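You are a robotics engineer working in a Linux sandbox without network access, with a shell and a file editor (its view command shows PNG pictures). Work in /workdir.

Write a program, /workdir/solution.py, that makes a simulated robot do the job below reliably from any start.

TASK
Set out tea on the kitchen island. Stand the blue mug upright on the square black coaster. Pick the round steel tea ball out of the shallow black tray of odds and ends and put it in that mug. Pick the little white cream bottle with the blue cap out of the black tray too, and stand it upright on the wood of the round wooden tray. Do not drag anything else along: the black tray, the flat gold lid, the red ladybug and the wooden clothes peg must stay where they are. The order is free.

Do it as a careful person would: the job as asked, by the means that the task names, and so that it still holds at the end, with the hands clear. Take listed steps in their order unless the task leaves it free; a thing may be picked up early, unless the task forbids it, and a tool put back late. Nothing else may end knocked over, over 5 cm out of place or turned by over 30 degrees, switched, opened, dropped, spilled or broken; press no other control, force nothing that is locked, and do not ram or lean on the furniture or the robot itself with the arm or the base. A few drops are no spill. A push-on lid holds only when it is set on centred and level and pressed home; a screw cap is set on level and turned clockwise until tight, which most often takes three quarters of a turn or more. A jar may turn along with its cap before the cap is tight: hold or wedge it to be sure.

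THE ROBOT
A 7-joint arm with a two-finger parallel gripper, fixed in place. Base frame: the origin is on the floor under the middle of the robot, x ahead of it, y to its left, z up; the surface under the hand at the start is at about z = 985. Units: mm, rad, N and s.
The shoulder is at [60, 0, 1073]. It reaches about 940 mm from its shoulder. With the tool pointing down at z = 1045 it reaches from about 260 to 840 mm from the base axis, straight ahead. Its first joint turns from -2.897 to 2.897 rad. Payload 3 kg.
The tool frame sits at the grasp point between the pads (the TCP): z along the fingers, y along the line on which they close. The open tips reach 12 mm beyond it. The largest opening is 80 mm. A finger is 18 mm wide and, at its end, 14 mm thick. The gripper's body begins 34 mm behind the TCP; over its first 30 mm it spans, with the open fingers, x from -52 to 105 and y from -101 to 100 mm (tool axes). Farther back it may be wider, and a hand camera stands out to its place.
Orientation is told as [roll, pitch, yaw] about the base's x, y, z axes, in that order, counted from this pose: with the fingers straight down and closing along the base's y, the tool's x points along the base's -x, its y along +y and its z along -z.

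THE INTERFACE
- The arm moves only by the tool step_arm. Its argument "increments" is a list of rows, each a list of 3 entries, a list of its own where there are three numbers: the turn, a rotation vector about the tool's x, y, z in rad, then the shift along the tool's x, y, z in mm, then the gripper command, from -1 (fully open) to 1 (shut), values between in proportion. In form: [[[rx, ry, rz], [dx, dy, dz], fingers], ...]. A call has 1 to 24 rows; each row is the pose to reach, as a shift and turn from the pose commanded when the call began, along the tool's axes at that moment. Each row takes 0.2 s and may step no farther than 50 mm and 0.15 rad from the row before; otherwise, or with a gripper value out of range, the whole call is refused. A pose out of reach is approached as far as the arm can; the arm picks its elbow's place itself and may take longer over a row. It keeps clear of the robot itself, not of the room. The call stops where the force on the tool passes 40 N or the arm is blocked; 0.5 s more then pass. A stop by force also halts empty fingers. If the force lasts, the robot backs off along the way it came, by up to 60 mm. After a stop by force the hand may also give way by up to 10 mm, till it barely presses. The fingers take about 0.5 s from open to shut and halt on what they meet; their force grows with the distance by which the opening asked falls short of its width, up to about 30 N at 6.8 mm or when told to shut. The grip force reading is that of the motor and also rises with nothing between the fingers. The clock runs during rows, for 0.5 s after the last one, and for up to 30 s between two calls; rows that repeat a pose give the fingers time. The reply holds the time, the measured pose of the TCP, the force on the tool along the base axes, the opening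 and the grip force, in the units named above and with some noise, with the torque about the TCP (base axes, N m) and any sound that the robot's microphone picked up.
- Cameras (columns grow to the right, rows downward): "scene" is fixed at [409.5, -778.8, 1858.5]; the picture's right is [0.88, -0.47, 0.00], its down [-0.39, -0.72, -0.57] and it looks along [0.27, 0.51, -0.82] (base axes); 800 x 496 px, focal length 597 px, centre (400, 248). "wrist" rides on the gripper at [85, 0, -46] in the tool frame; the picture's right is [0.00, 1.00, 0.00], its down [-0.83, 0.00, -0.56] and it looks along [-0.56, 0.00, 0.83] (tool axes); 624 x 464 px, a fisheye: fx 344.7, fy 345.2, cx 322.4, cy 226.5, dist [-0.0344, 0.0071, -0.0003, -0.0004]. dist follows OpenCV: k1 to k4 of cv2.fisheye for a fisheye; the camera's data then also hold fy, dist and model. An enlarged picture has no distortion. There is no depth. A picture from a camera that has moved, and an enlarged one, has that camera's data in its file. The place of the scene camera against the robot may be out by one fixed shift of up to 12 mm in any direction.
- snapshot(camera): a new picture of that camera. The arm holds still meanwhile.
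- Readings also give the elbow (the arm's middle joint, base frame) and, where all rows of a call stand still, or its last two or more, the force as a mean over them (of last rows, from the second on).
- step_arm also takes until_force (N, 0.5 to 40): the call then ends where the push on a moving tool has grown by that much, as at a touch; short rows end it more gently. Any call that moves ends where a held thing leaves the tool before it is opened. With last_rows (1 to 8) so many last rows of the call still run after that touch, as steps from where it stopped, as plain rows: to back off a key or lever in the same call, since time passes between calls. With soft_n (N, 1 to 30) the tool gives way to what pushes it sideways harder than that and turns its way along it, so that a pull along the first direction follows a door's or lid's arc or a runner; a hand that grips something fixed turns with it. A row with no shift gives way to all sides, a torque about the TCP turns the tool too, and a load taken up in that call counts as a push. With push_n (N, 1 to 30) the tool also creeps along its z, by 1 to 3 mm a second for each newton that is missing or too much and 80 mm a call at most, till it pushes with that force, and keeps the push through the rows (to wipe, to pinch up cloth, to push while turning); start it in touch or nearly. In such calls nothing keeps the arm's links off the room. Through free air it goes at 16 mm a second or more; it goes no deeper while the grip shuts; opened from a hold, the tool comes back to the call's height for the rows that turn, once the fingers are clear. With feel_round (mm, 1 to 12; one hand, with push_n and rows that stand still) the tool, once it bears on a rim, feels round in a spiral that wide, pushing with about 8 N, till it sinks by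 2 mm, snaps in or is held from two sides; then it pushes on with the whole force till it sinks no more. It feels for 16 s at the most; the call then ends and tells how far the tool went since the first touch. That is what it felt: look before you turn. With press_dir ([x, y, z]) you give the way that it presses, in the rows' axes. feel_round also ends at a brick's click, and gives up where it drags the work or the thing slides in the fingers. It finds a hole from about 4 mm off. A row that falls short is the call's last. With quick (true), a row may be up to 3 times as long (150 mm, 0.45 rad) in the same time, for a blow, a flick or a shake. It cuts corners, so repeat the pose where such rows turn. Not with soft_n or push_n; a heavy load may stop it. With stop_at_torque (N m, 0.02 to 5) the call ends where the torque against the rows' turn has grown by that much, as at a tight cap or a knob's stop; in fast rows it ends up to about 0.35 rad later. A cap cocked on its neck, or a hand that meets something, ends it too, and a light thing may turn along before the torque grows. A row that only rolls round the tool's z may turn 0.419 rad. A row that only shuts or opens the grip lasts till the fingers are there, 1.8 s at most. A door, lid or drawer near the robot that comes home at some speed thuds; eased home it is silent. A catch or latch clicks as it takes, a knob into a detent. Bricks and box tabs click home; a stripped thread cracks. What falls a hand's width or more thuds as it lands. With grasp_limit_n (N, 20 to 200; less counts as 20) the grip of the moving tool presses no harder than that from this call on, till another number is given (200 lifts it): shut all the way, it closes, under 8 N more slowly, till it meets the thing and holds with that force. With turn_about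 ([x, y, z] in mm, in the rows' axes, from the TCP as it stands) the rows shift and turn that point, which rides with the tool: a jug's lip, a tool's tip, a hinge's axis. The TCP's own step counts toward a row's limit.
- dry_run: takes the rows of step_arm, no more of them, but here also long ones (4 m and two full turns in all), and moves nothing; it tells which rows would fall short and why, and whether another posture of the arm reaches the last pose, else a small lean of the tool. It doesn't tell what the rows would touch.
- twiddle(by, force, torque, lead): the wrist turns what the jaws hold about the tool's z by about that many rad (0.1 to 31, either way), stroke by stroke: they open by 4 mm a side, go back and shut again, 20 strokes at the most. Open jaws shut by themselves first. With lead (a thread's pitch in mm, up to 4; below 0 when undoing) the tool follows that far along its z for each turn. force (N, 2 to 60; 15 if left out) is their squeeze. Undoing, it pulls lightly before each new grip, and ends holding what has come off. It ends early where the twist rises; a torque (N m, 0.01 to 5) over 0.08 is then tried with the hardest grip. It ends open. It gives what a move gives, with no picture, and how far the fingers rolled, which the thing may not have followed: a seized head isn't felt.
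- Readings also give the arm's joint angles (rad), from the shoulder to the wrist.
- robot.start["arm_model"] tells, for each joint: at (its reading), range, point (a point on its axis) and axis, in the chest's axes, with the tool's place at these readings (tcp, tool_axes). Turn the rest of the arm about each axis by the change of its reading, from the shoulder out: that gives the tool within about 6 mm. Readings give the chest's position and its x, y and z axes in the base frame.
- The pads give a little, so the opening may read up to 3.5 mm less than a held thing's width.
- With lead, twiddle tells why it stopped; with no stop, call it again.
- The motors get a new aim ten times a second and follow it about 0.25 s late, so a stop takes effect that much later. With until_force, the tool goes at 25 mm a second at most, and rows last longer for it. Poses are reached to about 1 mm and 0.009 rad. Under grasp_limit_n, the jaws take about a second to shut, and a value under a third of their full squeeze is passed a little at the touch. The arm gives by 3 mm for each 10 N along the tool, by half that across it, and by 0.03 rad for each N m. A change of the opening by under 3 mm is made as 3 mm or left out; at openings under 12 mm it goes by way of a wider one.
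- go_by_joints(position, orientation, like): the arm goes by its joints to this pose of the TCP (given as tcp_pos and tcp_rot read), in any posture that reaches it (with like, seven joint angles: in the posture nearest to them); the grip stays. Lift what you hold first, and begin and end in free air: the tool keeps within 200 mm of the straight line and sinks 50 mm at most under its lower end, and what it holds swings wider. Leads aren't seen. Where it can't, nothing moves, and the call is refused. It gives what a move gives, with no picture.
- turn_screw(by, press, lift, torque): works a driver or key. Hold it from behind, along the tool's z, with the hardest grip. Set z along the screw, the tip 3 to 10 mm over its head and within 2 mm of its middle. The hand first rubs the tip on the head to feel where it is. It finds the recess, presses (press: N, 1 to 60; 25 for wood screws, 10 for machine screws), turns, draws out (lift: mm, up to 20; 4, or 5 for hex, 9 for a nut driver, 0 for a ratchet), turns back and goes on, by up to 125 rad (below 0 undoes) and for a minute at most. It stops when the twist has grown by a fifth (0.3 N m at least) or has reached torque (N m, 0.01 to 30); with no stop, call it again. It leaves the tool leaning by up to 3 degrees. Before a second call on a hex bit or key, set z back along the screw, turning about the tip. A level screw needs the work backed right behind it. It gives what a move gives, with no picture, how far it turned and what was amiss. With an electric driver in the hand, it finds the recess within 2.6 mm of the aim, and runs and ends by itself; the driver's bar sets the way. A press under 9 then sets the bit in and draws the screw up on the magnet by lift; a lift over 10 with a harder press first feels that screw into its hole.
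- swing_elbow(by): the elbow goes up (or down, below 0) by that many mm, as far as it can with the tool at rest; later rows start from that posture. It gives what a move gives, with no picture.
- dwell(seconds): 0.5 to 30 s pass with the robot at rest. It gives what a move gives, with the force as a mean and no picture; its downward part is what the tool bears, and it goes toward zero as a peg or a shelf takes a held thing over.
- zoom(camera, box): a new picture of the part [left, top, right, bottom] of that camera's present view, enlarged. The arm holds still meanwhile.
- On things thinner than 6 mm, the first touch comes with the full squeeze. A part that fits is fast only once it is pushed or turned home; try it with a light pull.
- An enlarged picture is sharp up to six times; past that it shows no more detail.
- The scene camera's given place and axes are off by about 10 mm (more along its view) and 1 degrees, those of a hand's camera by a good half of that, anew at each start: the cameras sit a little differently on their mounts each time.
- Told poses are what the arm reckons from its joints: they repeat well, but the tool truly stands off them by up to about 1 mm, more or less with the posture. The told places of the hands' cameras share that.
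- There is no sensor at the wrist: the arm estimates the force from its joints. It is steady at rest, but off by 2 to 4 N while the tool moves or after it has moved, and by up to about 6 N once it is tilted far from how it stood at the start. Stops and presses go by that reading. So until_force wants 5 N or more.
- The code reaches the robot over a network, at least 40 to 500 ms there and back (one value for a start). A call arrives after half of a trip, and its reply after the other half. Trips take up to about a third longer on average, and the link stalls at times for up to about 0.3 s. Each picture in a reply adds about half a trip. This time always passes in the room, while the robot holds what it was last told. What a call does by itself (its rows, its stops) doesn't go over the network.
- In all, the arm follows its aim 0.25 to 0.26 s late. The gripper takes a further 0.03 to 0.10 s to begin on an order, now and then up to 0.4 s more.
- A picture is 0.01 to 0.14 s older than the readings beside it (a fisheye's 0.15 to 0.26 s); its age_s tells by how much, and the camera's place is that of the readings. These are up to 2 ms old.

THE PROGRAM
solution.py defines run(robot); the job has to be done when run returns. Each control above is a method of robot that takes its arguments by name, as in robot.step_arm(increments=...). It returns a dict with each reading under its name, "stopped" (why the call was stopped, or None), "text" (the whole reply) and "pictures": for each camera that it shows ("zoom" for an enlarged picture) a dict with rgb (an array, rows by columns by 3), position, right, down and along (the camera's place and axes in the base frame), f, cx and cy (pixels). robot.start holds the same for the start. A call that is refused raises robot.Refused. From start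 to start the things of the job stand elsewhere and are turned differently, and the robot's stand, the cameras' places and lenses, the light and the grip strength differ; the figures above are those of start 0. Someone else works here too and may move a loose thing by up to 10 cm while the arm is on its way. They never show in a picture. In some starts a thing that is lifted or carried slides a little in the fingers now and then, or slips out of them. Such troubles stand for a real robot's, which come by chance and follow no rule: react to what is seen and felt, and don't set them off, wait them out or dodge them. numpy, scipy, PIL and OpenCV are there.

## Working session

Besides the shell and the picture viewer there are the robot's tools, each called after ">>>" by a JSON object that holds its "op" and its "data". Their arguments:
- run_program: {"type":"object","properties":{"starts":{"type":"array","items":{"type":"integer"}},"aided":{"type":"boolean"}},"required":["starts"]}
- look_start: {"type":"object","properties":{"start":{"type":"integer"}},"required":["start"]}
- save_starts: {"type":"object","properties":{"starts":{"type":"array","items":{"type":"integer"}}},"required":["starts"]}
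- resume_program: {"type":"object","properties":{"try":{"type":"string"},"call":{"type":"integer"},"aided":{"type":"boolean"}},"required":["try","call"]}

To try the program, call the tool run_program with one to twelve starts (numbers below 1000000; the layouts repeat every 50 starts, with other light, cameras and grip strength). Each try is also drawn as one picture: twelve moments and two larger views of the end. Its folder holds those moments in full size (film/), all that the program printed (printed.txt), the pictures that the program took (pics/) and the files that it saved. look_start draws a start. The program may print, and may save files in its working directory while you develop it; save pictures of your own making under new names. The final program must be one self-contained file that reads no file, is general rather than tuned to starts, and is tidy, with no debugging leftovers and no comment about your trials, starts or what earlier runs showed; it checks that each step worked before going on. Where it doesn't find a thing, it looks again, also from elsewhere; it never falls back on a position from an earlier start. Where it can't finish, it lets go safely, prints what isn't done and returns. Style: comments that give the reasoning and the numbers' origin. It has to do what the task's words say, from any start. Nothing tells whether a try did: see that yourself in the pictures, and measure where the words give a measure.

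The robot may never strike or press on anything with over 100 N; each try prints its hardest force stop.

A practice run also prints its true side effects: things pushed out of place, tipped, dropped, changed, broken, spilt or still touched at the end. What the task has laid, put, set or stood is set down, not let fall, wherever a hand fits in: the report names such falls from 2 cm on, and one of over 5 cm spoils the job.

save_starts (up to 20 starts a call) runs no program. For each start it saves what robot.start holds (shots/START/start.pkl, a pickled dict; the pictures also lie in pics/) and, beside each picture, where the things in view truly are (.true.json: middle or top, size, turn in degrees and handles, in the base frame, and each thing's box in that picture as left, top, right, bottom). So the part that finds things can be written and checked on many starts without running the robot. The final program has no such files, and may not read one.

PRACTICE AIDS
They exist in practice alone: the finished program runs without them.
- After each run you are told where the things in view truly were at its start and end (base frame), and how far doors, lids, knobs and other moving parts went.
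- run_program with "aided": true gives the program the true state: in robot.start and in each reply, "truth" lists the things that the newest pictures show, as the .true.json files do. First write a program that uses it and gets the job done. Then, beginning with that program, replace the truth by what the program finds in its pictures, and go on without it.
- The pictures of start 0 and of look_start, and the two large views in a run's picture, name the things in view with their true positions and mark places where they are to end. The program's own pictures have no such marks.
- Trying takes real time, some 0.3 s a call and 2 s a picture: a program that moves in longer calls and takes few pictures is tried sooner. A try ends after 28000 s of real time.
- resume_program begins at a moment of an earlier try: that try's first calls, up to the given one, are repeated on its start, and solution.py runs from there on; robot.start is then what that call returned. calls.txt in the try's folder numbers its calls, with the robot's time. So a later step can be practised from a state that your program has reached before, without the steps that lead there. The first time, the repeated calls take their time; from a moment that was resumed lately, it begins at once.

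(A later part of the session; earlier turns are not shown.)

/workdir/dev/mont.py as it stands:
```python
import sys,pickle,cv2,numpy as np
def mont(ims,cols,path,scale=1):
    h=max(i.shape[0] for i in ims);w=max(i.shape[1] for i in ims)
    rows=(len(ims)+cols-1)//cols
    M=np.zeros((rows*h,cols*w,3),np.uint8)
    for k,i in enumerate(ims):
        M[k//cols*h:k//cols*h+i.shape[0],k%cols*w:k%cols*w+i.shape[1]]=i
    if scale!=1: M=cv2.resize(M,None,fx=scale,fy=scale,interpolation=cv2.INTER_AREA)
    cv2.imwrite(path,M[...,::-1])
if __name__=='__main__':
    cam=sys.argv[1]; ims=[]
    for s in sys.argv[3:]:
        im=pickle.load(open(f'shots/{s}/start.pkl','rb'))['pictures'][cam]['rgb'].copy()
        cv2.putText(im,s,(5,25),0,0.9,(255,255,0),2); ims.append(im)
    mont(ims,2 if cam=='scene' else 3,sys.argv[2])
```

View /workdir/runs/002_start4/film.png

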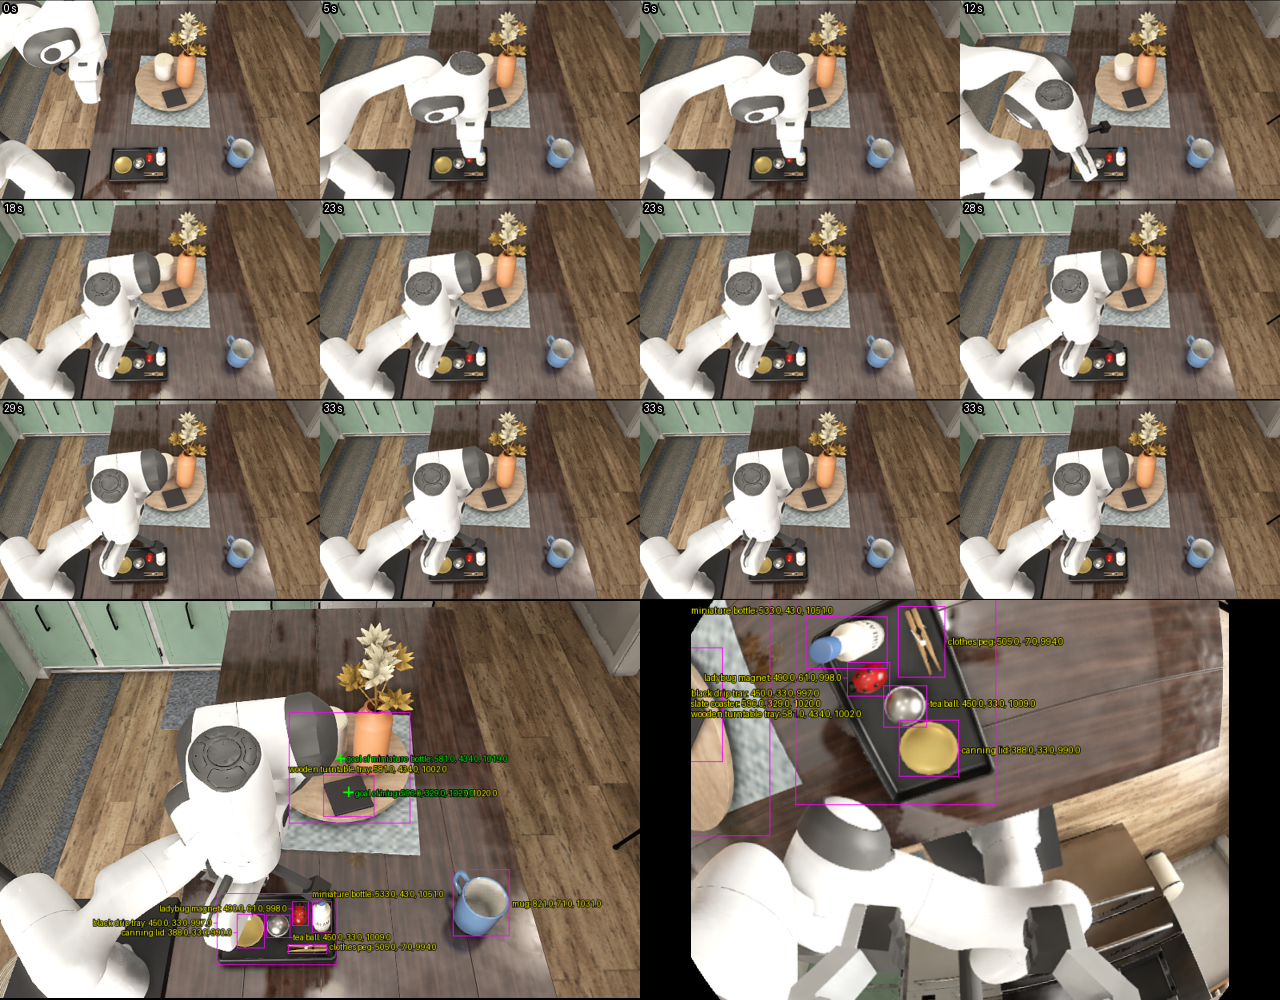

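```bash
cd /workdir; cat > dev/lib0.py <<'E'
import numpy as np, pickle
from scipy.spatial.transform import Rotation as Rot
R0=np.diag([-1.,1,-1])
def rot_of(rpy): return Rot.from_euler('xyz',rpy).as_matrix()@R0
def tool(yaw,lean=(0,0)):
    # lean: horizontal vector toward which the fingers point, length = angle
    return Rot.from_rotvec([lean[1],-lean[0],0]).as_matrix()@Rot.from_rotvec([0,0,yaw]).as_matrix()@R0
def split(R):
    z=R[:,2]; h=np.hypot(z[0],z[1]); lean=z[:2]/max(h,1e-9)*np.arctan2(h,-z[2])
    Y=Rot.from_rotvec([lean[1],-lean[0],0]).as_matrix().T@R@R0
    return np.arctan2(Y[1,0],Y[0,0]),lean
def unwrap(yaw,p):
    az=np.arctan2(p[1],p[0]-60); return az+0.785+(yaw-az-0.785+np.pi)%(2*np.pi)-np.pi
class A:
    def __init__(s,robot):
        s.r=robot; s.last=robot.start; s.g=-1; s.log=[]
    def pose(s): return np.array(s.last['tcp_pos'],float),rot_of(s.last['tcp_rot'])
    def go(s,p,R=None,g=None,step=40,hold=1,fix=0,**kw):
        p0,Ra=s.pose(); R=Ra if R is None else R; p=np.array(p,float)
        if g is not None: s.g=g
        y0,l0=split(Ra); y1,l1=split(R); y0=unwrap(y0,p0); y1=unwrap(y1,p)
        n=int(max(1,np.ceil(np.linalg.norm(p-p0)/step),np.ceil((abs(y1-y0)+np.linalg.norm(l1-l0))/0.13)))
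        m=min(n,20); rows=[]
        for k in range(1,m+1):
            t=k/n; Rk=tool(y0+(y1-y0)*t,l0+(l1-l0)*t)
            rows.append([Rot.from_matrix(Ra.T@Rk).as_rotvec().tolist(),(Ra.T@(p-p0)*t).tolist(),float(s.g)])
        if m==n: rows+=[rows[-1]]*hold
        s.last=s.r.step_arm(increments=rows,**kw)
        if m<n and not s.last['stopped']: return s.go(p,R,g,step,hold,fix,**kw)
        if fix and not s.last['stopped']: return s.go(p,R,g,step,hold,fix-1)
        return s.last
    def keep(s,tag,rep): s.log.append((tag,rep)); return rep
    def save(s): pickle.dump(s.log,open('log.pkl','wb'))
    def tell(s,t=''):
        l=s.last; print(t,l['time_s'],l['tcp_pos'],l['tcp_rot'],'F',l['ft_force'],'T',l['wrist_torque'],'w',l['gripper_width'],l['finger_force'],l['stopped'],'q',l['joint angles'],flush=True)
def truth(rep): return {o['name']:o for o in rep['truth']}
def pin(pic,P):
    d=np.array(P)-pic['position']; z=d@pic['along']
    return np.array([pic['cx']+pic['f']*(d@pic['right'])/z,pic['cy']+pic['f']*(d@pic['down'])/z])
def box(pic,P,half):
    u=pin(pic,P); return [int(u[0]-half),int(u[1]-half*.62),int(u[0]+half),int(u[1]+half*.62)]
E
cat dev/lib0.py > solution.py; cat >> solution.py <<'E'
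def run(robot):
    a=A(robot); T=truth(robot.start)
    sc=robot.start['pictures']['scene']
    a.keep('start',robot.start); a.tell('start')
    a.last=robot.swing_elbow(by=200); a.tell('swing'); print(a.last['text'])
    a.keep('zmug',robot.zoom(camera='scene',box=box(sc,T['mug']['centre'],80)))
    a.keep('ztray',robot.zoom(camera='scene',box=box(sc,T['tea ball']['centre'],110)))
    b=np.array(T['tea ball']['centre'])
    for k,(dx,dy,z,yaw,lean) in enumerate([(60,0,1260,0,(0,0)),(0,-60,1240,-1.7,(0,0)),(0,20,1240,1.2,(0,0)),(-20,0,1240,2.5,(0,0)),(0,0,1220,0,(.45,0)),(0,0,1220,0,(-.35,0)),(-20,0,1160,0,(0,0))]):
        a.go([b[0]+dx,b[1]+dy,z],tool(yaw,lean)); a.tell('view')
        a.go([b[0]+dx,b[1]+dy,z],tool(yaw,lean)); a.tell('view')
        a.keep(f'v{k}',robot.snapshot(camera='wrist'))
    a.keep('zball',robot.zoom(camera='wrist',box=[250,100,400,212]))
    m=np.array(T['mug']['centre'])
    a.go([b[0],b[1],1250]); a.go([m[0]-40,m[1]+20,1180],tool(-0.4,(.5,-.2))); a.tell('mug'); print(a.last['text'])
    a.keep('mug',robot.snapshot(camera='wrist'))
    a.keep('zmug2',robot.zoom(camera='wrist',box=[200,30,440,210]))
    c=np.array(sc['position']); al=np.array(sc['along']); dn=np.array(sc['down'])
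    P=c+al*620-dn*120
    print('P',P)
    x=(P-c)/np.linalg.norm(P-c)
    z=np.array([0,0,-1.]); z=z-x*(z@x); z/=np.linalg.norm(z)
    R=np.column_stack([x,np.cross(z,x),z])
    print(split(R))
    a.go([P[0],P[1],P[2]],tool(0)); a.go(P,R,g=0,hold=2,fix=1); a.tell('show')
    a.keep('hand0',robot.snapshot(camera='scene'))
    a.keep('hand1',robot.zoom(camera='scene',box=box(sc,a.pose()[0]-R[:,2]*15,75)))
    a.keep('hand2',robot.zoom(camera='scene',box=box(sc,a.pose()[0]-R[:,2]*40,160)))
    a.keep('handw',robot.snapshot(camera='wrist'))
    R2=R@Rot.from_rotvec([0,0,-np.pi/2]).as_matrix()
    a.go(P,R2,hold=2,fix=1); a.tell('show')
    a.keep('hand3',robot.zoom(camera='scene',box=box(sc,a.pose()[0]-R[:,2]*40,160)))
    a.keep('hand4',robot.snapshot(camera='scene'))
    a.save()
E
```

```text
(no output)
```

>>> {"op": "run_program", "data": {"starts": [19], "aided": true}}

```text
start 19: the program crashed; ended at 1 s after 2 calls; force stops 0; side effects: none; picture: runs/003_start19/film.png
truly, at the start (base frame, mm): mug middle [884.0, -335.0, 1031.0], turned -125.0 degrees; slate coaster middle [646.0, 33.0, 1020.0], turned 16.0 degrees; tea ball middle [500.0, -263.0, 1009.0], turned 0.0 degrees; miniature bottle middle [583.0, -253.0, 1051.0], turned 0.0 degrees; wooden turntable tray middle [631.0, 138.0, 1002.0], turned -4.0 degrees; canning lid middle [438.0, -263.0, 990.0], turned 0.0 degrees; ladybug magnet middle [540.0, -235.0, 998.0], turned 0.0 degrees; clothes peg middle [555.0, -303.0, 994.0], turned 0.0 degrees; black drip tray middle [500.0, -263.0, 997.0], turned 0.0 degrees; dried flower bunch middle [701.0, 128.0, 1182.0], turned -4.0 degrees; orange vase middle [701.0, 128.0, 1107.0], turned -4.0 degrees
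truly, at the end (base frame, mm): mug middle [884.0, -335.0, 1031.0], turned -125.0 degrees; slate coaster middle [646.0, 33.0, 1020.0], turned 16.0 degrees; tea ball middle [500.0, -263.0, 1009.0], turned 0.0 degrees; miniature bottle middle [583.0, -253.0, 1051.0], turned 0.0 degrees; wooden turntable tray middle [631.0, 138.0, 1002.0], turned -4.0 degrees; canning lid middle [438.0, -263.0, 990.0], turned 0.0 degrees; ladybug magnet middle [540.0, -235.0, 998.0], turned 0.0 degrees; clothes peg middle [555.0, -303.0, 994.0], turned 0.0 degrees; black drip tray middle [500.0, -263.0, 997.0], turned 0.0 degrees; dried flower bunch middle [701.0, 128.0, 1182.0], turned -4.0 degrees; orange vase middle [701.0, 128.0, 1107.0], turned -4.0 degrees
start 0.0 [464.4, -167.5, 1326.6] [0.0, 0.0, 0.0] F [0.0, 0.0, 0.0] T [0.0, 0.0, 0.0] w 79.9 0.1 None q [-0.276, -0.316, -0.091, 1.749, -0.03, 1.709, -0.367]
swing 0.9 [464.4, -167.5, 1326.5] [0.0, 0.0, 0.0] F [0.0, 0.0, 0.1] T [0.0, 0.02, 0.0] w 79.9 0.0 None q [-0.276, -0.316, -0.091, 1.749, -0.03, 1.709, -0.367]
time_s: 0.9
tcp_pos: [464.4, -167.5, 1326.5]
tcp_rot: [0.0, 0.0, 0.0]
ft_force: [0.0, 0.0, 0.1]
wrist_torque: [0.0, 0.02, 0.0]
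gripper_width: 79.9
finger_force: 0.0
joint angles: [-0.276, -0.316, -0.091, 1.749, -0.03, 1.709, -0.367]
elbow: [37.9, -1.9, 1398.9]
out of reach, approached as far as the arm can: row 1
chest position: [0.0, 0.1, 1073.0]
chest axes: [[1.0, 0.0, 0.0], [0.0, 1.0, 0.0], [0.0, 0.0, 1.0]]
Traceback (most recent call last):
  File "solution.py", line 47, in run
    a.keep('zmug',robot.zoom(camera='scene',box=box(sc,T['mug']['centre'],80)))
                  ~~~~~~~~~~^^^^^^^^^^^^^^^^^^^^^^^^^^^^^^^^^^^^^^^^^^^^^^^^^^
Refused: 520 is not a number from 0 to 496
```

```bash
cd /workdir; python3 - <<'E'
for f in ('dev/lib0.py','solution.py'):
    s=open(f).read()
    s=s.replace("u=pin(pic,P); return [int(u[0]-half),int(u[1]-half*.62),int(u[0]+half),int(u[1]+half*.62)]","u=pin(pic,P); u=np.clip(u,[half,half*.62],[800-half,496-half*.62]); return [int(u[0]-half),int(u[1]-half*.62),int(u[0]+half),int(u[1]+half*.62)]")
    open(f,'w').write(s)
E
```

```text
(no output)
```

>>> {"op": "run_program", "data": {"starts": [19], "aided": true}}

```text
start 19: the program ran to its end; ended at 55 s after 42 calls; force stops 0; side effects: none; picture: runs/004_start19/film.png
truly, at the start (base frame, mm): mug middle [884.0, -335.0, 1031.0], turned -125.0 degrees; slate coaster middle [646.0, 33.0, 1020.0], turned 16.0 degrees; tea ball middle [500.0, -263.0, 1009.0], turned 0.0 degrees; miniature bottle middle [583.0, -253.0, 1051.0], turned 0.0 degrees; wooden turntable tray middle [631.0, 138.0, 1002.0], turned -4.0 degrees; canning lid middle [438.0, -263.0, 990.0], turned 0.0 degrees; ladybug magnet middle [540.0, -235.0, 998.0], turned 0.0 degrees; clothes peg middle [555.0, -303.0, 994.0], turned 0.0 degrees; black drip tray middle [500.0, -263.0, 997.0], turned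 0.0 degrees; dried flower bunch middle [701.0, 128.0, 1182.0], turned -4.0 degrees; orange vase middle [701.0, 128.0, 1107.0], turned -4.0 degrees
truly, at the end (base frame, mm): mug middle [884.0, -335.0, 1031.0], turned -125.0 degrees; slate coaster middle [646.0, 33.0, 1020.0], turned 16.0 degrees; tea ball middle [500.0, -263.0, 1009.0], turned 0.0 degrees; miniature bottle middle [583.0, -253.0, 1051.0], turned 0.0 degrees; wooden turntable tray middle [631.0, 138.0, 1002.0], turned -4.0 degrees; canning lid middle [438.0, -263.0, 990.0], turned 0.0 degrees; ladybug magnet middle [540.0, -235.0, 998.0], turned 0.0 degrees; clothes peg middle [555.0, -303.0, 994.0], turned 0.0 degrees; black drip tray middle [500.0, -263.0, 997.0], turned 0.0 degrees; dried flower bunch middle [701.0, 128.0, 1182.0], turned -4.0 degrees; orange vase middle [701.0, 128.0, 1107.0], turned -4.0 degrees
2, 0.22, -0.11] w 79.9 0.1 None q [-0.185, -0.187, -0.286, 1.836, -0.054, 1.485, -1.658]
view 20.9 [480.5, -262.8, 1239.3] [-0.002, 0.004, 2.503] F [2.4, 1.1, 0.6] T [-0.03, 0.4, -0.08] w 79.9 0.0 None q [-0.089, -0.223, -0.414, 1.864, -0.089, 1.48, -2.988]
view 22.1 [480.6, -263.0, 1240.4] [-0.004, -0.006, 2.501] F [1.9, 0.7, -0.1] T [-0.12, 0.37, -0.03] w 79.9 0.0 None q [-0.089, -0.216, -0.415, 1.854, -0.084, 1.492, -2.99]
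view 28.7 [499.9, -263.5, 1220.0] [-0.009, -0.447, 0.007] F [1.1, 0.3, 0.5] T [-0.2, 0.44, -0.32] w 79.9 0.1 None q [-0.407, -0.375, -0.173, 2.204, 0.213, 0.935, -0.681]
view 29.8 [499.9, -262.3, 1219.9] [0.003, -0.449, 0.004] F [1.5, -0.8, 0.2] T [-0.2, 0.38, -0.32] w 79.9 0.1 None q [-0.403, -0.375, -0.178, 2.201, 0.223, 0.944, -0.684]
view 32.5 [500.3, -263.7, 1219.6] [0.002, 0.347, -0.004] F [-0.4, 1.0, -0.4] T [-0.1, 0.09, -0.04] w 79.9 0.0 None q [-0.398, 0.065, -0.077, 1.569, -0.154, 1.817, -0.485]
view 33.6 [499.8, -262.7, 1220.0] [0.002, 0.346, -0.004] F [-0.1, 0.8, -0.4] T [-0.12, 0.06, -0.16] w 79.9 0.1 None q [-0.396, 0.061, -0.077, 1.574, -0.154, 1.815, -0.485]
view 35.5 [478.8, -263.0, 1160.6] [-0.005, 0.003, 0.003] F [1.6, -0.4, -0.7] T [0.06, 0.22, 0.0] w 79.9 0.0 None q [-0.424, -0.211, -0.122, 2.072, -0.033, 1.279, -0.538]
view 36.6 [481.0, -263.4, 1159.6] [0.007, 0.004, 0.003] F [1.3, -0.5, -0.9] T [-0.01, 0.29, 0.02] w 79.9 0.0 None q [-0.424, -0.201, -0.126, 2.061, -0.021, 1.285, -0.545]
mug 41.7 [844.4, -315.5, 1180.3] [0.009, -0.538, -0.403] F [2.6, 0.4, 0.7] T [-0.16, 0.58, -0.26] w 79.9 0.1 None q [-0.333, 0.759, -0.096, 0.853, 0.079, 0.995, -0.009]
time_s: 41.7
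tcp_pos: [844.4, -315.5, 1180.3]
tcp_rot: [0.009, -0.538, -0.403]
ft_force: [2.6, 0.4, 0.7]
wrist_torque: [-0.16, 0.58, -0.26]
gripper_width: 79.9
finger_force: 0.1
joint angles: [-0.333, 0.759, -0.096, 0.853, 0.079, 0.995, -0.009]
elbow: [319.0, -98.0, 1246.1]
joints allow a turn about the tool's z of: [2.094, -3.84]
chest position: [0.0, 0.1, 1073.0]
chest axes: [[1.0, 0.0, 0.0001], [0.0, 1.0, 0.0], [-0.0001, 0.0, 1.0]]
P [ 726.944 -203.918 1348.108]
(np.float64(-0.8487659054025871), array([ 0.28078867, -0.3188365 ]))
show 47.9 [727.6, -204.0, 1347.6] [0.003, -0.422, -0.848] F [1.4, -0.2, 0.5] T [-0.11, 0.2, -0.09] w 40.0 0.0 None q [-0.087, 0.365, -0.211, 0.986, -0.148, 1.44, 0.569]
show 54.4 [726.6, -203.6, 1348.1] [-0.424, 0.002, 0.719] F [1.1, -0.4, -0.7] T [0.01, 0.23, -0.07] w 40.0 0.1 None q [-0.19, 0.358, -0.058, 0.984, -0.222, 1.449, -0.97]
```

```bash
cd /workdir; python3 - <<'E'
import pickle,sys
sys.path.insert(0,'dev')
from mont import mont
L=pickle.load(open('runs/004_start19/log.pkl','rb'))
D={}
for t,r in L:
    for c,p in r['pictures'].items():
        print(t,c,p['rgb'].shape,p['f'],p['cx'],p['cy'],p['position'],p['along'],p['age_s']); D[t]=p
mont([D[k]['rgb'] for k in ['hand1','hand2','hand3','zmug','ztray','zball']],2,'dev/m1.png')
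mont([D[k]['rgb'] for k in ['v0','v1','v2','v3','v4','v5','v6','mug','handw']],3,'dev/m2.png')
E
```

```text
start scene (496, 800, 3) 557.4 400.0 248.0 [1107.2 -635.7 1608.4] [-0.5394  0.6125 -0.5778] 0.113
start wrist (464, 624, 3) 344.7 322.4 226.5 [ 378.7 -166.8 1374.6] [ 0.5628 -0.0021 -0.8266] 0.162
zmug zoom (496, 800, 3) 2764.6 266.1 -734.1 [1107.2 -635.7 1608.4] [-0.5394  0.6125 -0.5778] 0.13
ztray zoom (496, 800, 3) 2018.0 870.7 36.2 [1107.2 -635.7 1608.4] [-0.5394  0.6125 -0.5778] 0.135
v0 wrist (464, 624, 3) 344.7 322.4 226.5 [ 474.4 -261.8 1309. ] [ 0.5632 -0.0019 -0.8264] 0.153
v1 wrist (464, 624, 3) 344.7 322.4 226.5 [ 511.  -236.9 1288.3] [-0.0704 -0.5589 -0.8263] 0.16
v2 wrist (464, 624, 3) 344.7 322.4 226.5 [ 468.6 -322.1 1288.3] [ 0.2046  0.5218 -0.8281] 0.173
v3 wrist (464, 624, 3) 344.7 322.4 226.5 [ 549.6 -313.7 1288.2] [-0.4529  0.3402 -0.8241] 0.157
v4 wrist (464, 624, 3) 344.7 322.4 226.5 [ 402.4 -261.9 1226.5] [ 0.865   0.0055 -0.5017] 0.157
v5 wrist (464, 624, 3) 344.7 322.4 226.5 [ 435.4 -261.8 1294.5] [ 2.484e-01 -7.000e-04 -9.687e-01] 0.151
v6 wrist (464, 624, 3) 344.7 322.4 226.5 [ 395.6 -263.1 1208.2] [ 0.5594  0.0067 -0.8289] 0.163
zball zoom (624, 624, 3) 1336.5 300.8 602.9 [ 395.5 -263.1 1208.3] [ 0.5595  0.0066 -0.8288] 0.158
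mug wrist (464, 624, 3) 344.7 322.4 226.5 [ 754.1 -277.  1177.8] [ 0.8366 -0.3492 -0.4222] 0.182
zmug2 zoom (624, 624, 3) 744.5 318.8 585.4 [ 754.1 -277.  1177.8] [ 0.8367 -0.3493 -0.422 ] 0.18
hand0 scene (496, 800, 3) 557.4 400.0 248.0 [1107.2 -635.7 1608.4] [-0.5394  0.6125 -0.5778] 0.11
hand1 zoom (496, 800, 3) 2972.7 400.0 896.0 [1107.2 -635.7 1608.4] [-0.5394  0.6125 -0.5778] 0.115
hand2 zoom (496, 800, 3) 1393.5 400.0 610.5 [1107.2 -635.7 1608.4] [-0.5394  0.6125 -0.5778] 0.123
handw wrist (464, 624, 3) 344.7 322.4 226.5 [ 662.9 -130.  1356.8] [ 0.5657 -0.6375 -0.523 ] 0.167
hand3 zoom (496, 800, 3) 1389.3 402.5 610.7 [1107.2 -635.7 1608.4] [-0.5394  0.6125 -0.5778] 0.108
hand4 scene (496, 800, 3) 557.4 400.0 248.0 [1107.2 -635.7 1608.4] [-0.5394  0.6125 -0.5778] 0.106
```

View /workdir/dev/m1.png

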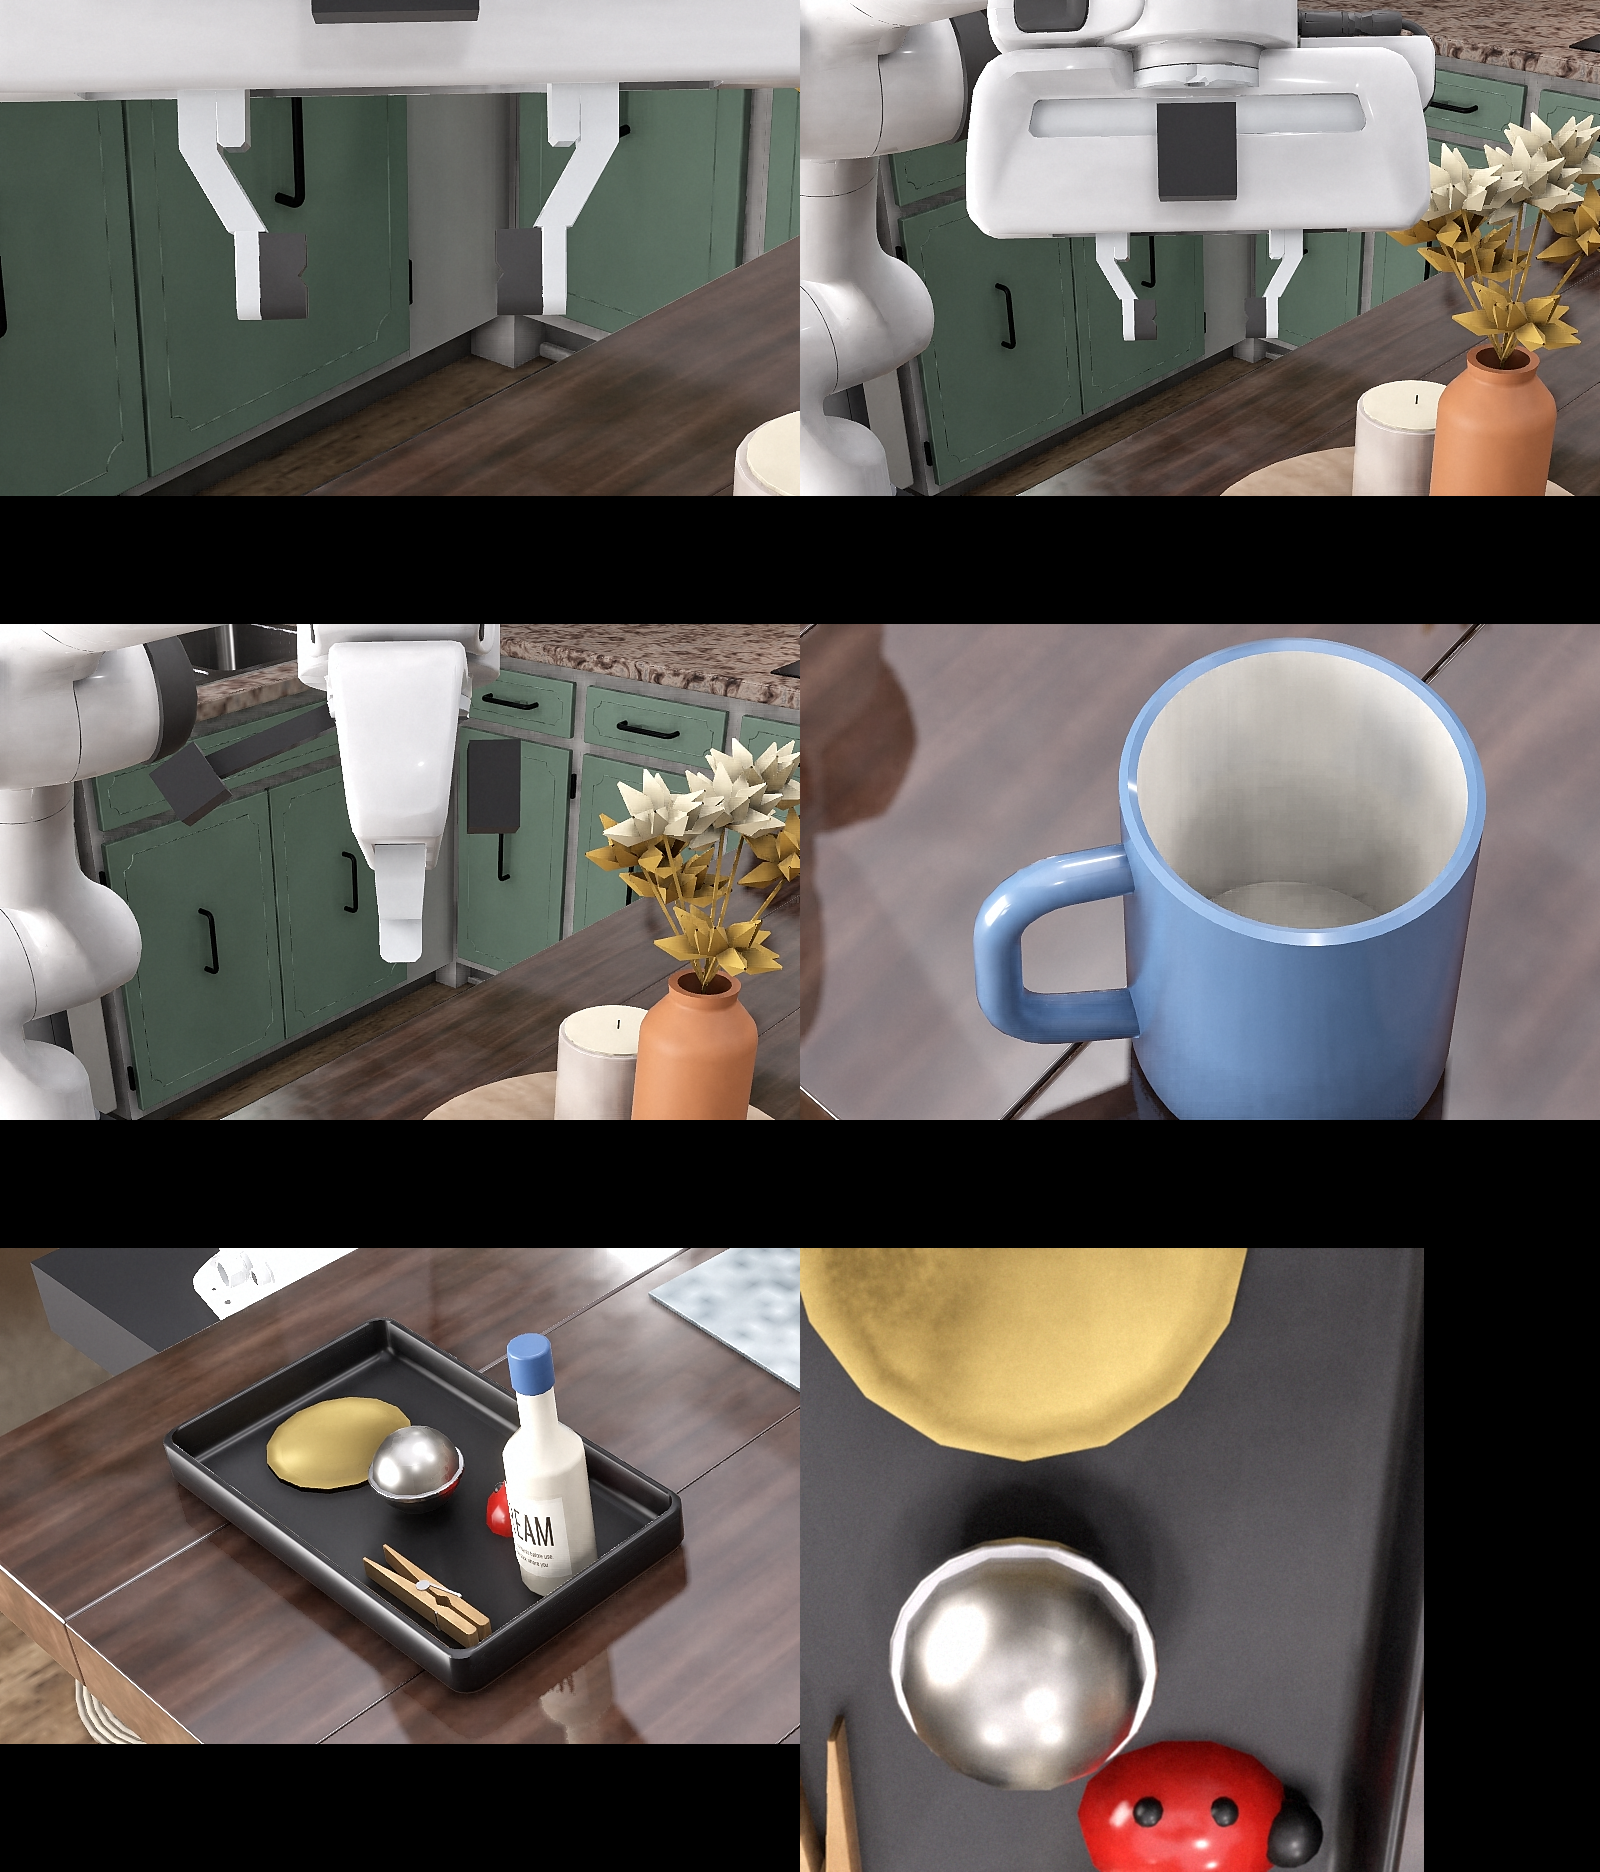

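View /workdir/dev/m2.png

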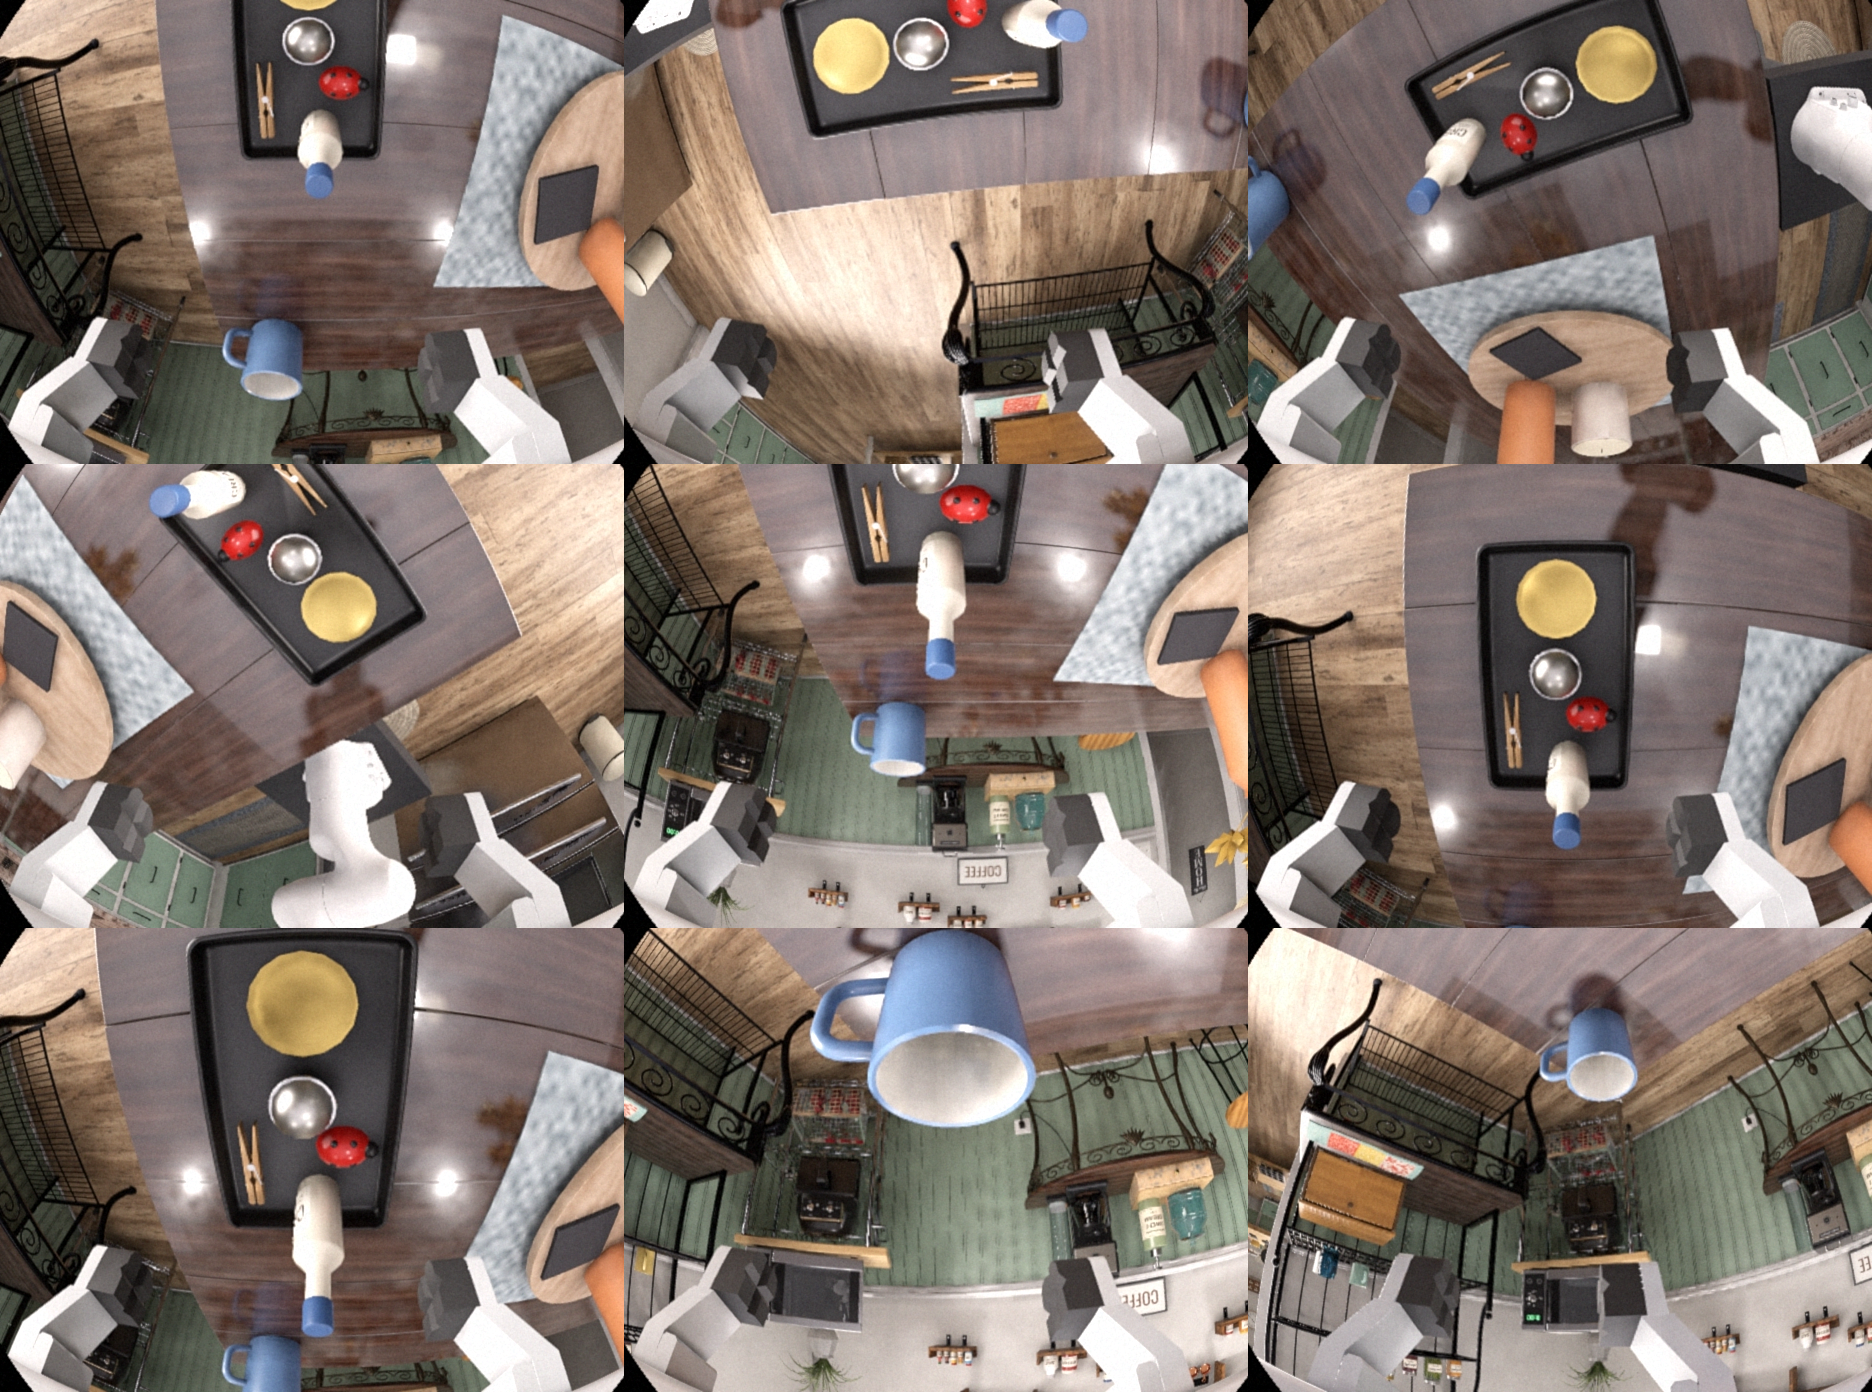

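```bash
cd /workdir; cat dev/lib0.py > solution.py; cat >> solution.py <<'E'
def G(w): return 1-w/40.
def run(robot):
    a=A(robot); T=truth(robot.start)
    def look(tag,names=(),cam='wrist'):
        r=a.keep(tag,robot.snapshot(camera=cam)); t=truth(r)
        for n in names:
            if n in t: print('   ',tag,n,t[n]['centre'],t[n]['yaw'],t[n]['tilt'],t[n]['foot_top_z'])
        return t
    b=np.array(T['tea ball']['centre']); bo=np.array(T['miniature bottle']['centre']); w=np.array(T['wooden turntable tray']['centre'])
    # bottle
    a.go([bo[0],bo[1],1200],tool(0)); a.go([bo[0],bo[1],1140],tool(0),g=G(60),fix=1); look('b0')
    a.go([bo[0],bo[1],1106],tool(0),step=15); a.tell('at cap'); look('b1')
    a.go([bo[0],bo[1],1106],tool(0),g=1,hold=3); a.tell('shut'); look('b2',['miniature bottle'])
    a.go([bo[0],bo[1],1180],tool(0),step=20); a.tell('lift'); look('b3',['miniature bottle'])
    p=w+[-105,-25,0]
    a.go([p[0],p[1],1180],tool(0)); a.tell('carried'); look('b4',['miniature bottle'])
    a.go([p[0],p[1],1143],tool(0)); a.tell('low')
    a.go([p[0],p[1],1125],tool(0),step=2,hold=0,until_force=5); a.tell('touch'); look('b5',['miniature bottle'])
    a.go(a.pose()[0],g=G(50),hold=2); a.tell('open'); look('b6',['miniature bottle'])
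    a.go([p[0],p[1],1200]); look('b7',['miniature bottle'])
    # ball
    a.go([b[0],b[1],1200],tool(0)); a.go([b[0],b[1],1060],tool(0),g=G(58),fix=1); look('t0')
    a.go([b[0],b[1],1018],tool(0),step=15,fix=1); a.tell('at ball'); look('t1')
    a.go(a.pose()[0],g=1,hold=3); a.tell('shut'); look('t2',['tea ball'])
    a.go([b[0],b[1],1130],tool(0),step=20); a.tell('lift'); look('t3',['tea ball','ladybug magnet'])
    m=np.array(T['mug']['centre']); y=np.radians(T['mug']['yaw']); m=m-19.5*np.array([np.cos(y),np.sin(y),0]); print(m)
    a.go([m[0],m[1],1130],tool(0)); a.go([m[0],m[1],1105],tool(0),fix=1); a.tell('over'); look('t4',['tea ball','mug'])
    a.keep('z4',robot.zoom(camera='scene',box=box(robot.start['pictures']['scene'],[m[0],m[1],1080],80)))
    a.go([m[0],m[1],1060],tool(0),step=2.5,hold=0,until_force=6); a.tell('in'); look('t5',['tea ball','mug'])
    a.keep('z5',robot.zoom(camera='scene',box=box(robot.start['pictures']['scene'],[m[0],m[1],1080],80)))
    a.go(a.pose()[0]+[0,0,2]); a.tell('up')
    for wd in (40,43,46,49):
        a.go(a.pose()[0],g=G(wd),hold=3); a.tell('open'); print(a.last['text'][-200:]); t=look('t6',['tea ball','mug'])
        if t['tea ball']['centre'][2]<1030: break
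    a.go(a.pose()[0],g=G(30),hold=2)
    a.go([m[0],m[1],1130],step=15); t=look('t7',['tea ball','mug'])
    a.save()
E
```

```text
(no output)
```

>>> {"op": "run_program", "data": {"starts": [7], "aided": true}}

```text
start 7: the program ran to its end; ended at 67 s after 46 calls; force stops 0; side effects: none; picture: runs/005_start7/film.png
truly, at the start (base frame, mm): mug middle [583.0, -229.0, 1031.0], turned -158.0 degrees; slate coaster middle [596.0, 213.0, 1020.0], turned 16.0 degrees; tea ball middle [450.0, -83.0, 1009.0], turned 0.0 degrees; miniature bottle middle [533.0, -73.0, 1051.0], turned 0.0 degrees; wooden turntable tray middle [581.0, 318.0, 1002.0], turned -4.0 degrees; canning lid middle [388.0, -83.0, 990.0], turned 0.0 degrees; ladybug magnet middle [490.0, -55.0, 998.0], turned 0.0 degrees; clothes peg middle [505.0, -123.0, 994.0], turned 0.0 degrees; black drip tray middle [450.0, -83.0, 997.0], turned 0.0 degrees; dried flower bunch middle [651.0, 308.0, 1182.0], turned -4.0 degrees
truly, at the end (base frame, mm): mug middle [583.0, -228.0, 1031.0], turned -158.0 degrees; slate coaster middle [596.0, 213.0, 1020.0], turned 16.0 degrees; tea ball middle [602.0, -221.0, 1011.0], turned 0.0 degrees; miniature bottle middle [476.0, 293.0, 1078.0], turned 0.0 degrees; wooden turntable tray middle [581.0, 318.0, 1002.0], turned -4.0 degrees; canning lid middle [388.0, -83.0, 990.0], turned 0.0 degrees; ladybug magnet middle [490.0, -55.0, 998.0], turned 0.0 degrees; clothes peg middle [505.0, -123.0, 994.0], turned 0.0 degrees; black drip tray middle [450.0, -83.0, 997.0], turned 0.0 degrees
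truly, parts that move: right island drawer slides from 0 (shut) to 360 (open) mm: 0 at the start, 0 to 0 on the way, 0 at the end
.3, 1.3, 1.1] T [-0.23, -0.02, -0.06] w 40.3 39.0 None q [-0.051, -0.391, -0.162, 2.621, -0.068, 0.909, -0.159]
    t2 tea ball [450.0, -83.0, 1009.0] 0.0 0 [989.0, 1029.0]
lift 43.0 [450.2, -82.7, 1130.3] [0.0, 0.002, 0.0] F [0.1, 0.9, -1.2] T [-0.12, 0.0, -0.19] w 40.3 38.9 None q [-0.052, -0.501, -0.136, 2.412, -0.068, 1.229, -0.147]
    t3 tea ball [451.0, -83.0, 1121.0] 0.0 1 [1101.0, 1142.0]
    t3 ladybug magnet [490.0, -55.0, 998.0] 0.0 0 [989.0, 1007.0]
[ 601.08008516 -221.69517143 1031.        ]
over 48.8 [601.5, -222.5, 1104.4] [-0.002, -0.002, 0.0] F [0.7, 1.6, 0.4] T [-0.19, 0.36, -0.25] w 40.3 39.3 None q [-0.115, 0.093, -0.284, 1.871, 0.028, 1.18, -0.41]
    t4 tea ball [602.0, -222.0, 1096.0] 0.0 1 [1076.0, 1116.0]
    t4 mug [583.0, -229.0, 1031.0] -158.0 0 [985.0, 1077.0]
in 54.4 [601.0, -221.9, 1071.5] [0.003, 0.004, 0.0] F [-0.1, 0.4, 1.8] T [-0.09, 0.17, -0.06] w 40.3 38.8 stopped in row 16: the force on the tool changed by as much as was asked; the commanded pose now lies on the row's line, as far along as the tool got q [-0.117, 0.117, -0.283, 1.923, 0.038, 1.11, -0.415]
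    t5 tea ball [602.0, -221.0, 1063.0] 0.0 1 [1042.0, 1083.0]
    t5 mug [583.0, -229.0, 1031.0] -158.0 0 [985.0, 1077.0]
up 57.1 [601.1, -221.7, 1073.6] [0.003, 0.004, 0.0] F [-0.2, 0.3, 0.6] T [-0.06, 0.09, -0.11] w 40.3 39.0 None q [-0.117, 0.115, -0.283, 1.92, 0.038, 1.117, -0.415]
open 59.0 [601.1, -221.7, 1073.5] [0.003, 0.004, 0.0] F [-0.2, 0.5, 0.3] T [-0.08, 0.09, -0.11] w 40.3 38.4 None q [-0.117, 0.117, -0.283, 1.92, 0.038, 1.117, -0.415]
117, -0.415]
elbow: [172.0, -36.0, 1378.1]
joints allow a turn about the tool's z of: [2.443, -3.142]
chest position: [0.1, 0.1, 1073.0]
chest axes: [[1.0, 0.0, 0.0], [0.0, 1.0, 0.0], [0.0, 0.0, 1.0]]
    t6 tea ball [602.0, -221.0, 1065.0] 0.0 1 [1045.0, 1085.0]
    t6 mug [583.0, -229.0, 1031.0] -158.0 0 [985.0, 1077.0]
open 61.6 [601.0, -221.6, 1073.4] [0.003, 0.0, 0.0] F [-0.4, 1.0, 0.6] T [-0.18, -0.04, -0.09] w 42.0 0.0 None q [-0.117, 0.113, -0.283, 1.923, 0.038, 1.11, -0.415]
.11, -0.415]
elbow: [171.1, -36.1, 1378.0]
joints allow a turn about the tool's z of: [2.443, -3.142]
chest position: [0.1, 0.1, 1073.0]
chest axes: [[1.0, 0.0, 0.0], [0.0, 1.0, 0.0], [0.0, 0.0, 1.0]]
    t6 tea ball [602.0, -221.0, 1011.0] 0.0 0 [991.0, 1031.0]
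    t6 mug [583.0, -228.0, 1031.0] -158.0 0 [985.0, 1077.0]
    t7 tea ball [602.0, -221.0, 1011.0] 0.0 0 [991.0, 1031.0]
    t7 mug [583.0, -228.0, 1031.0] -158.0 0 [985.0, 1077.0]
```

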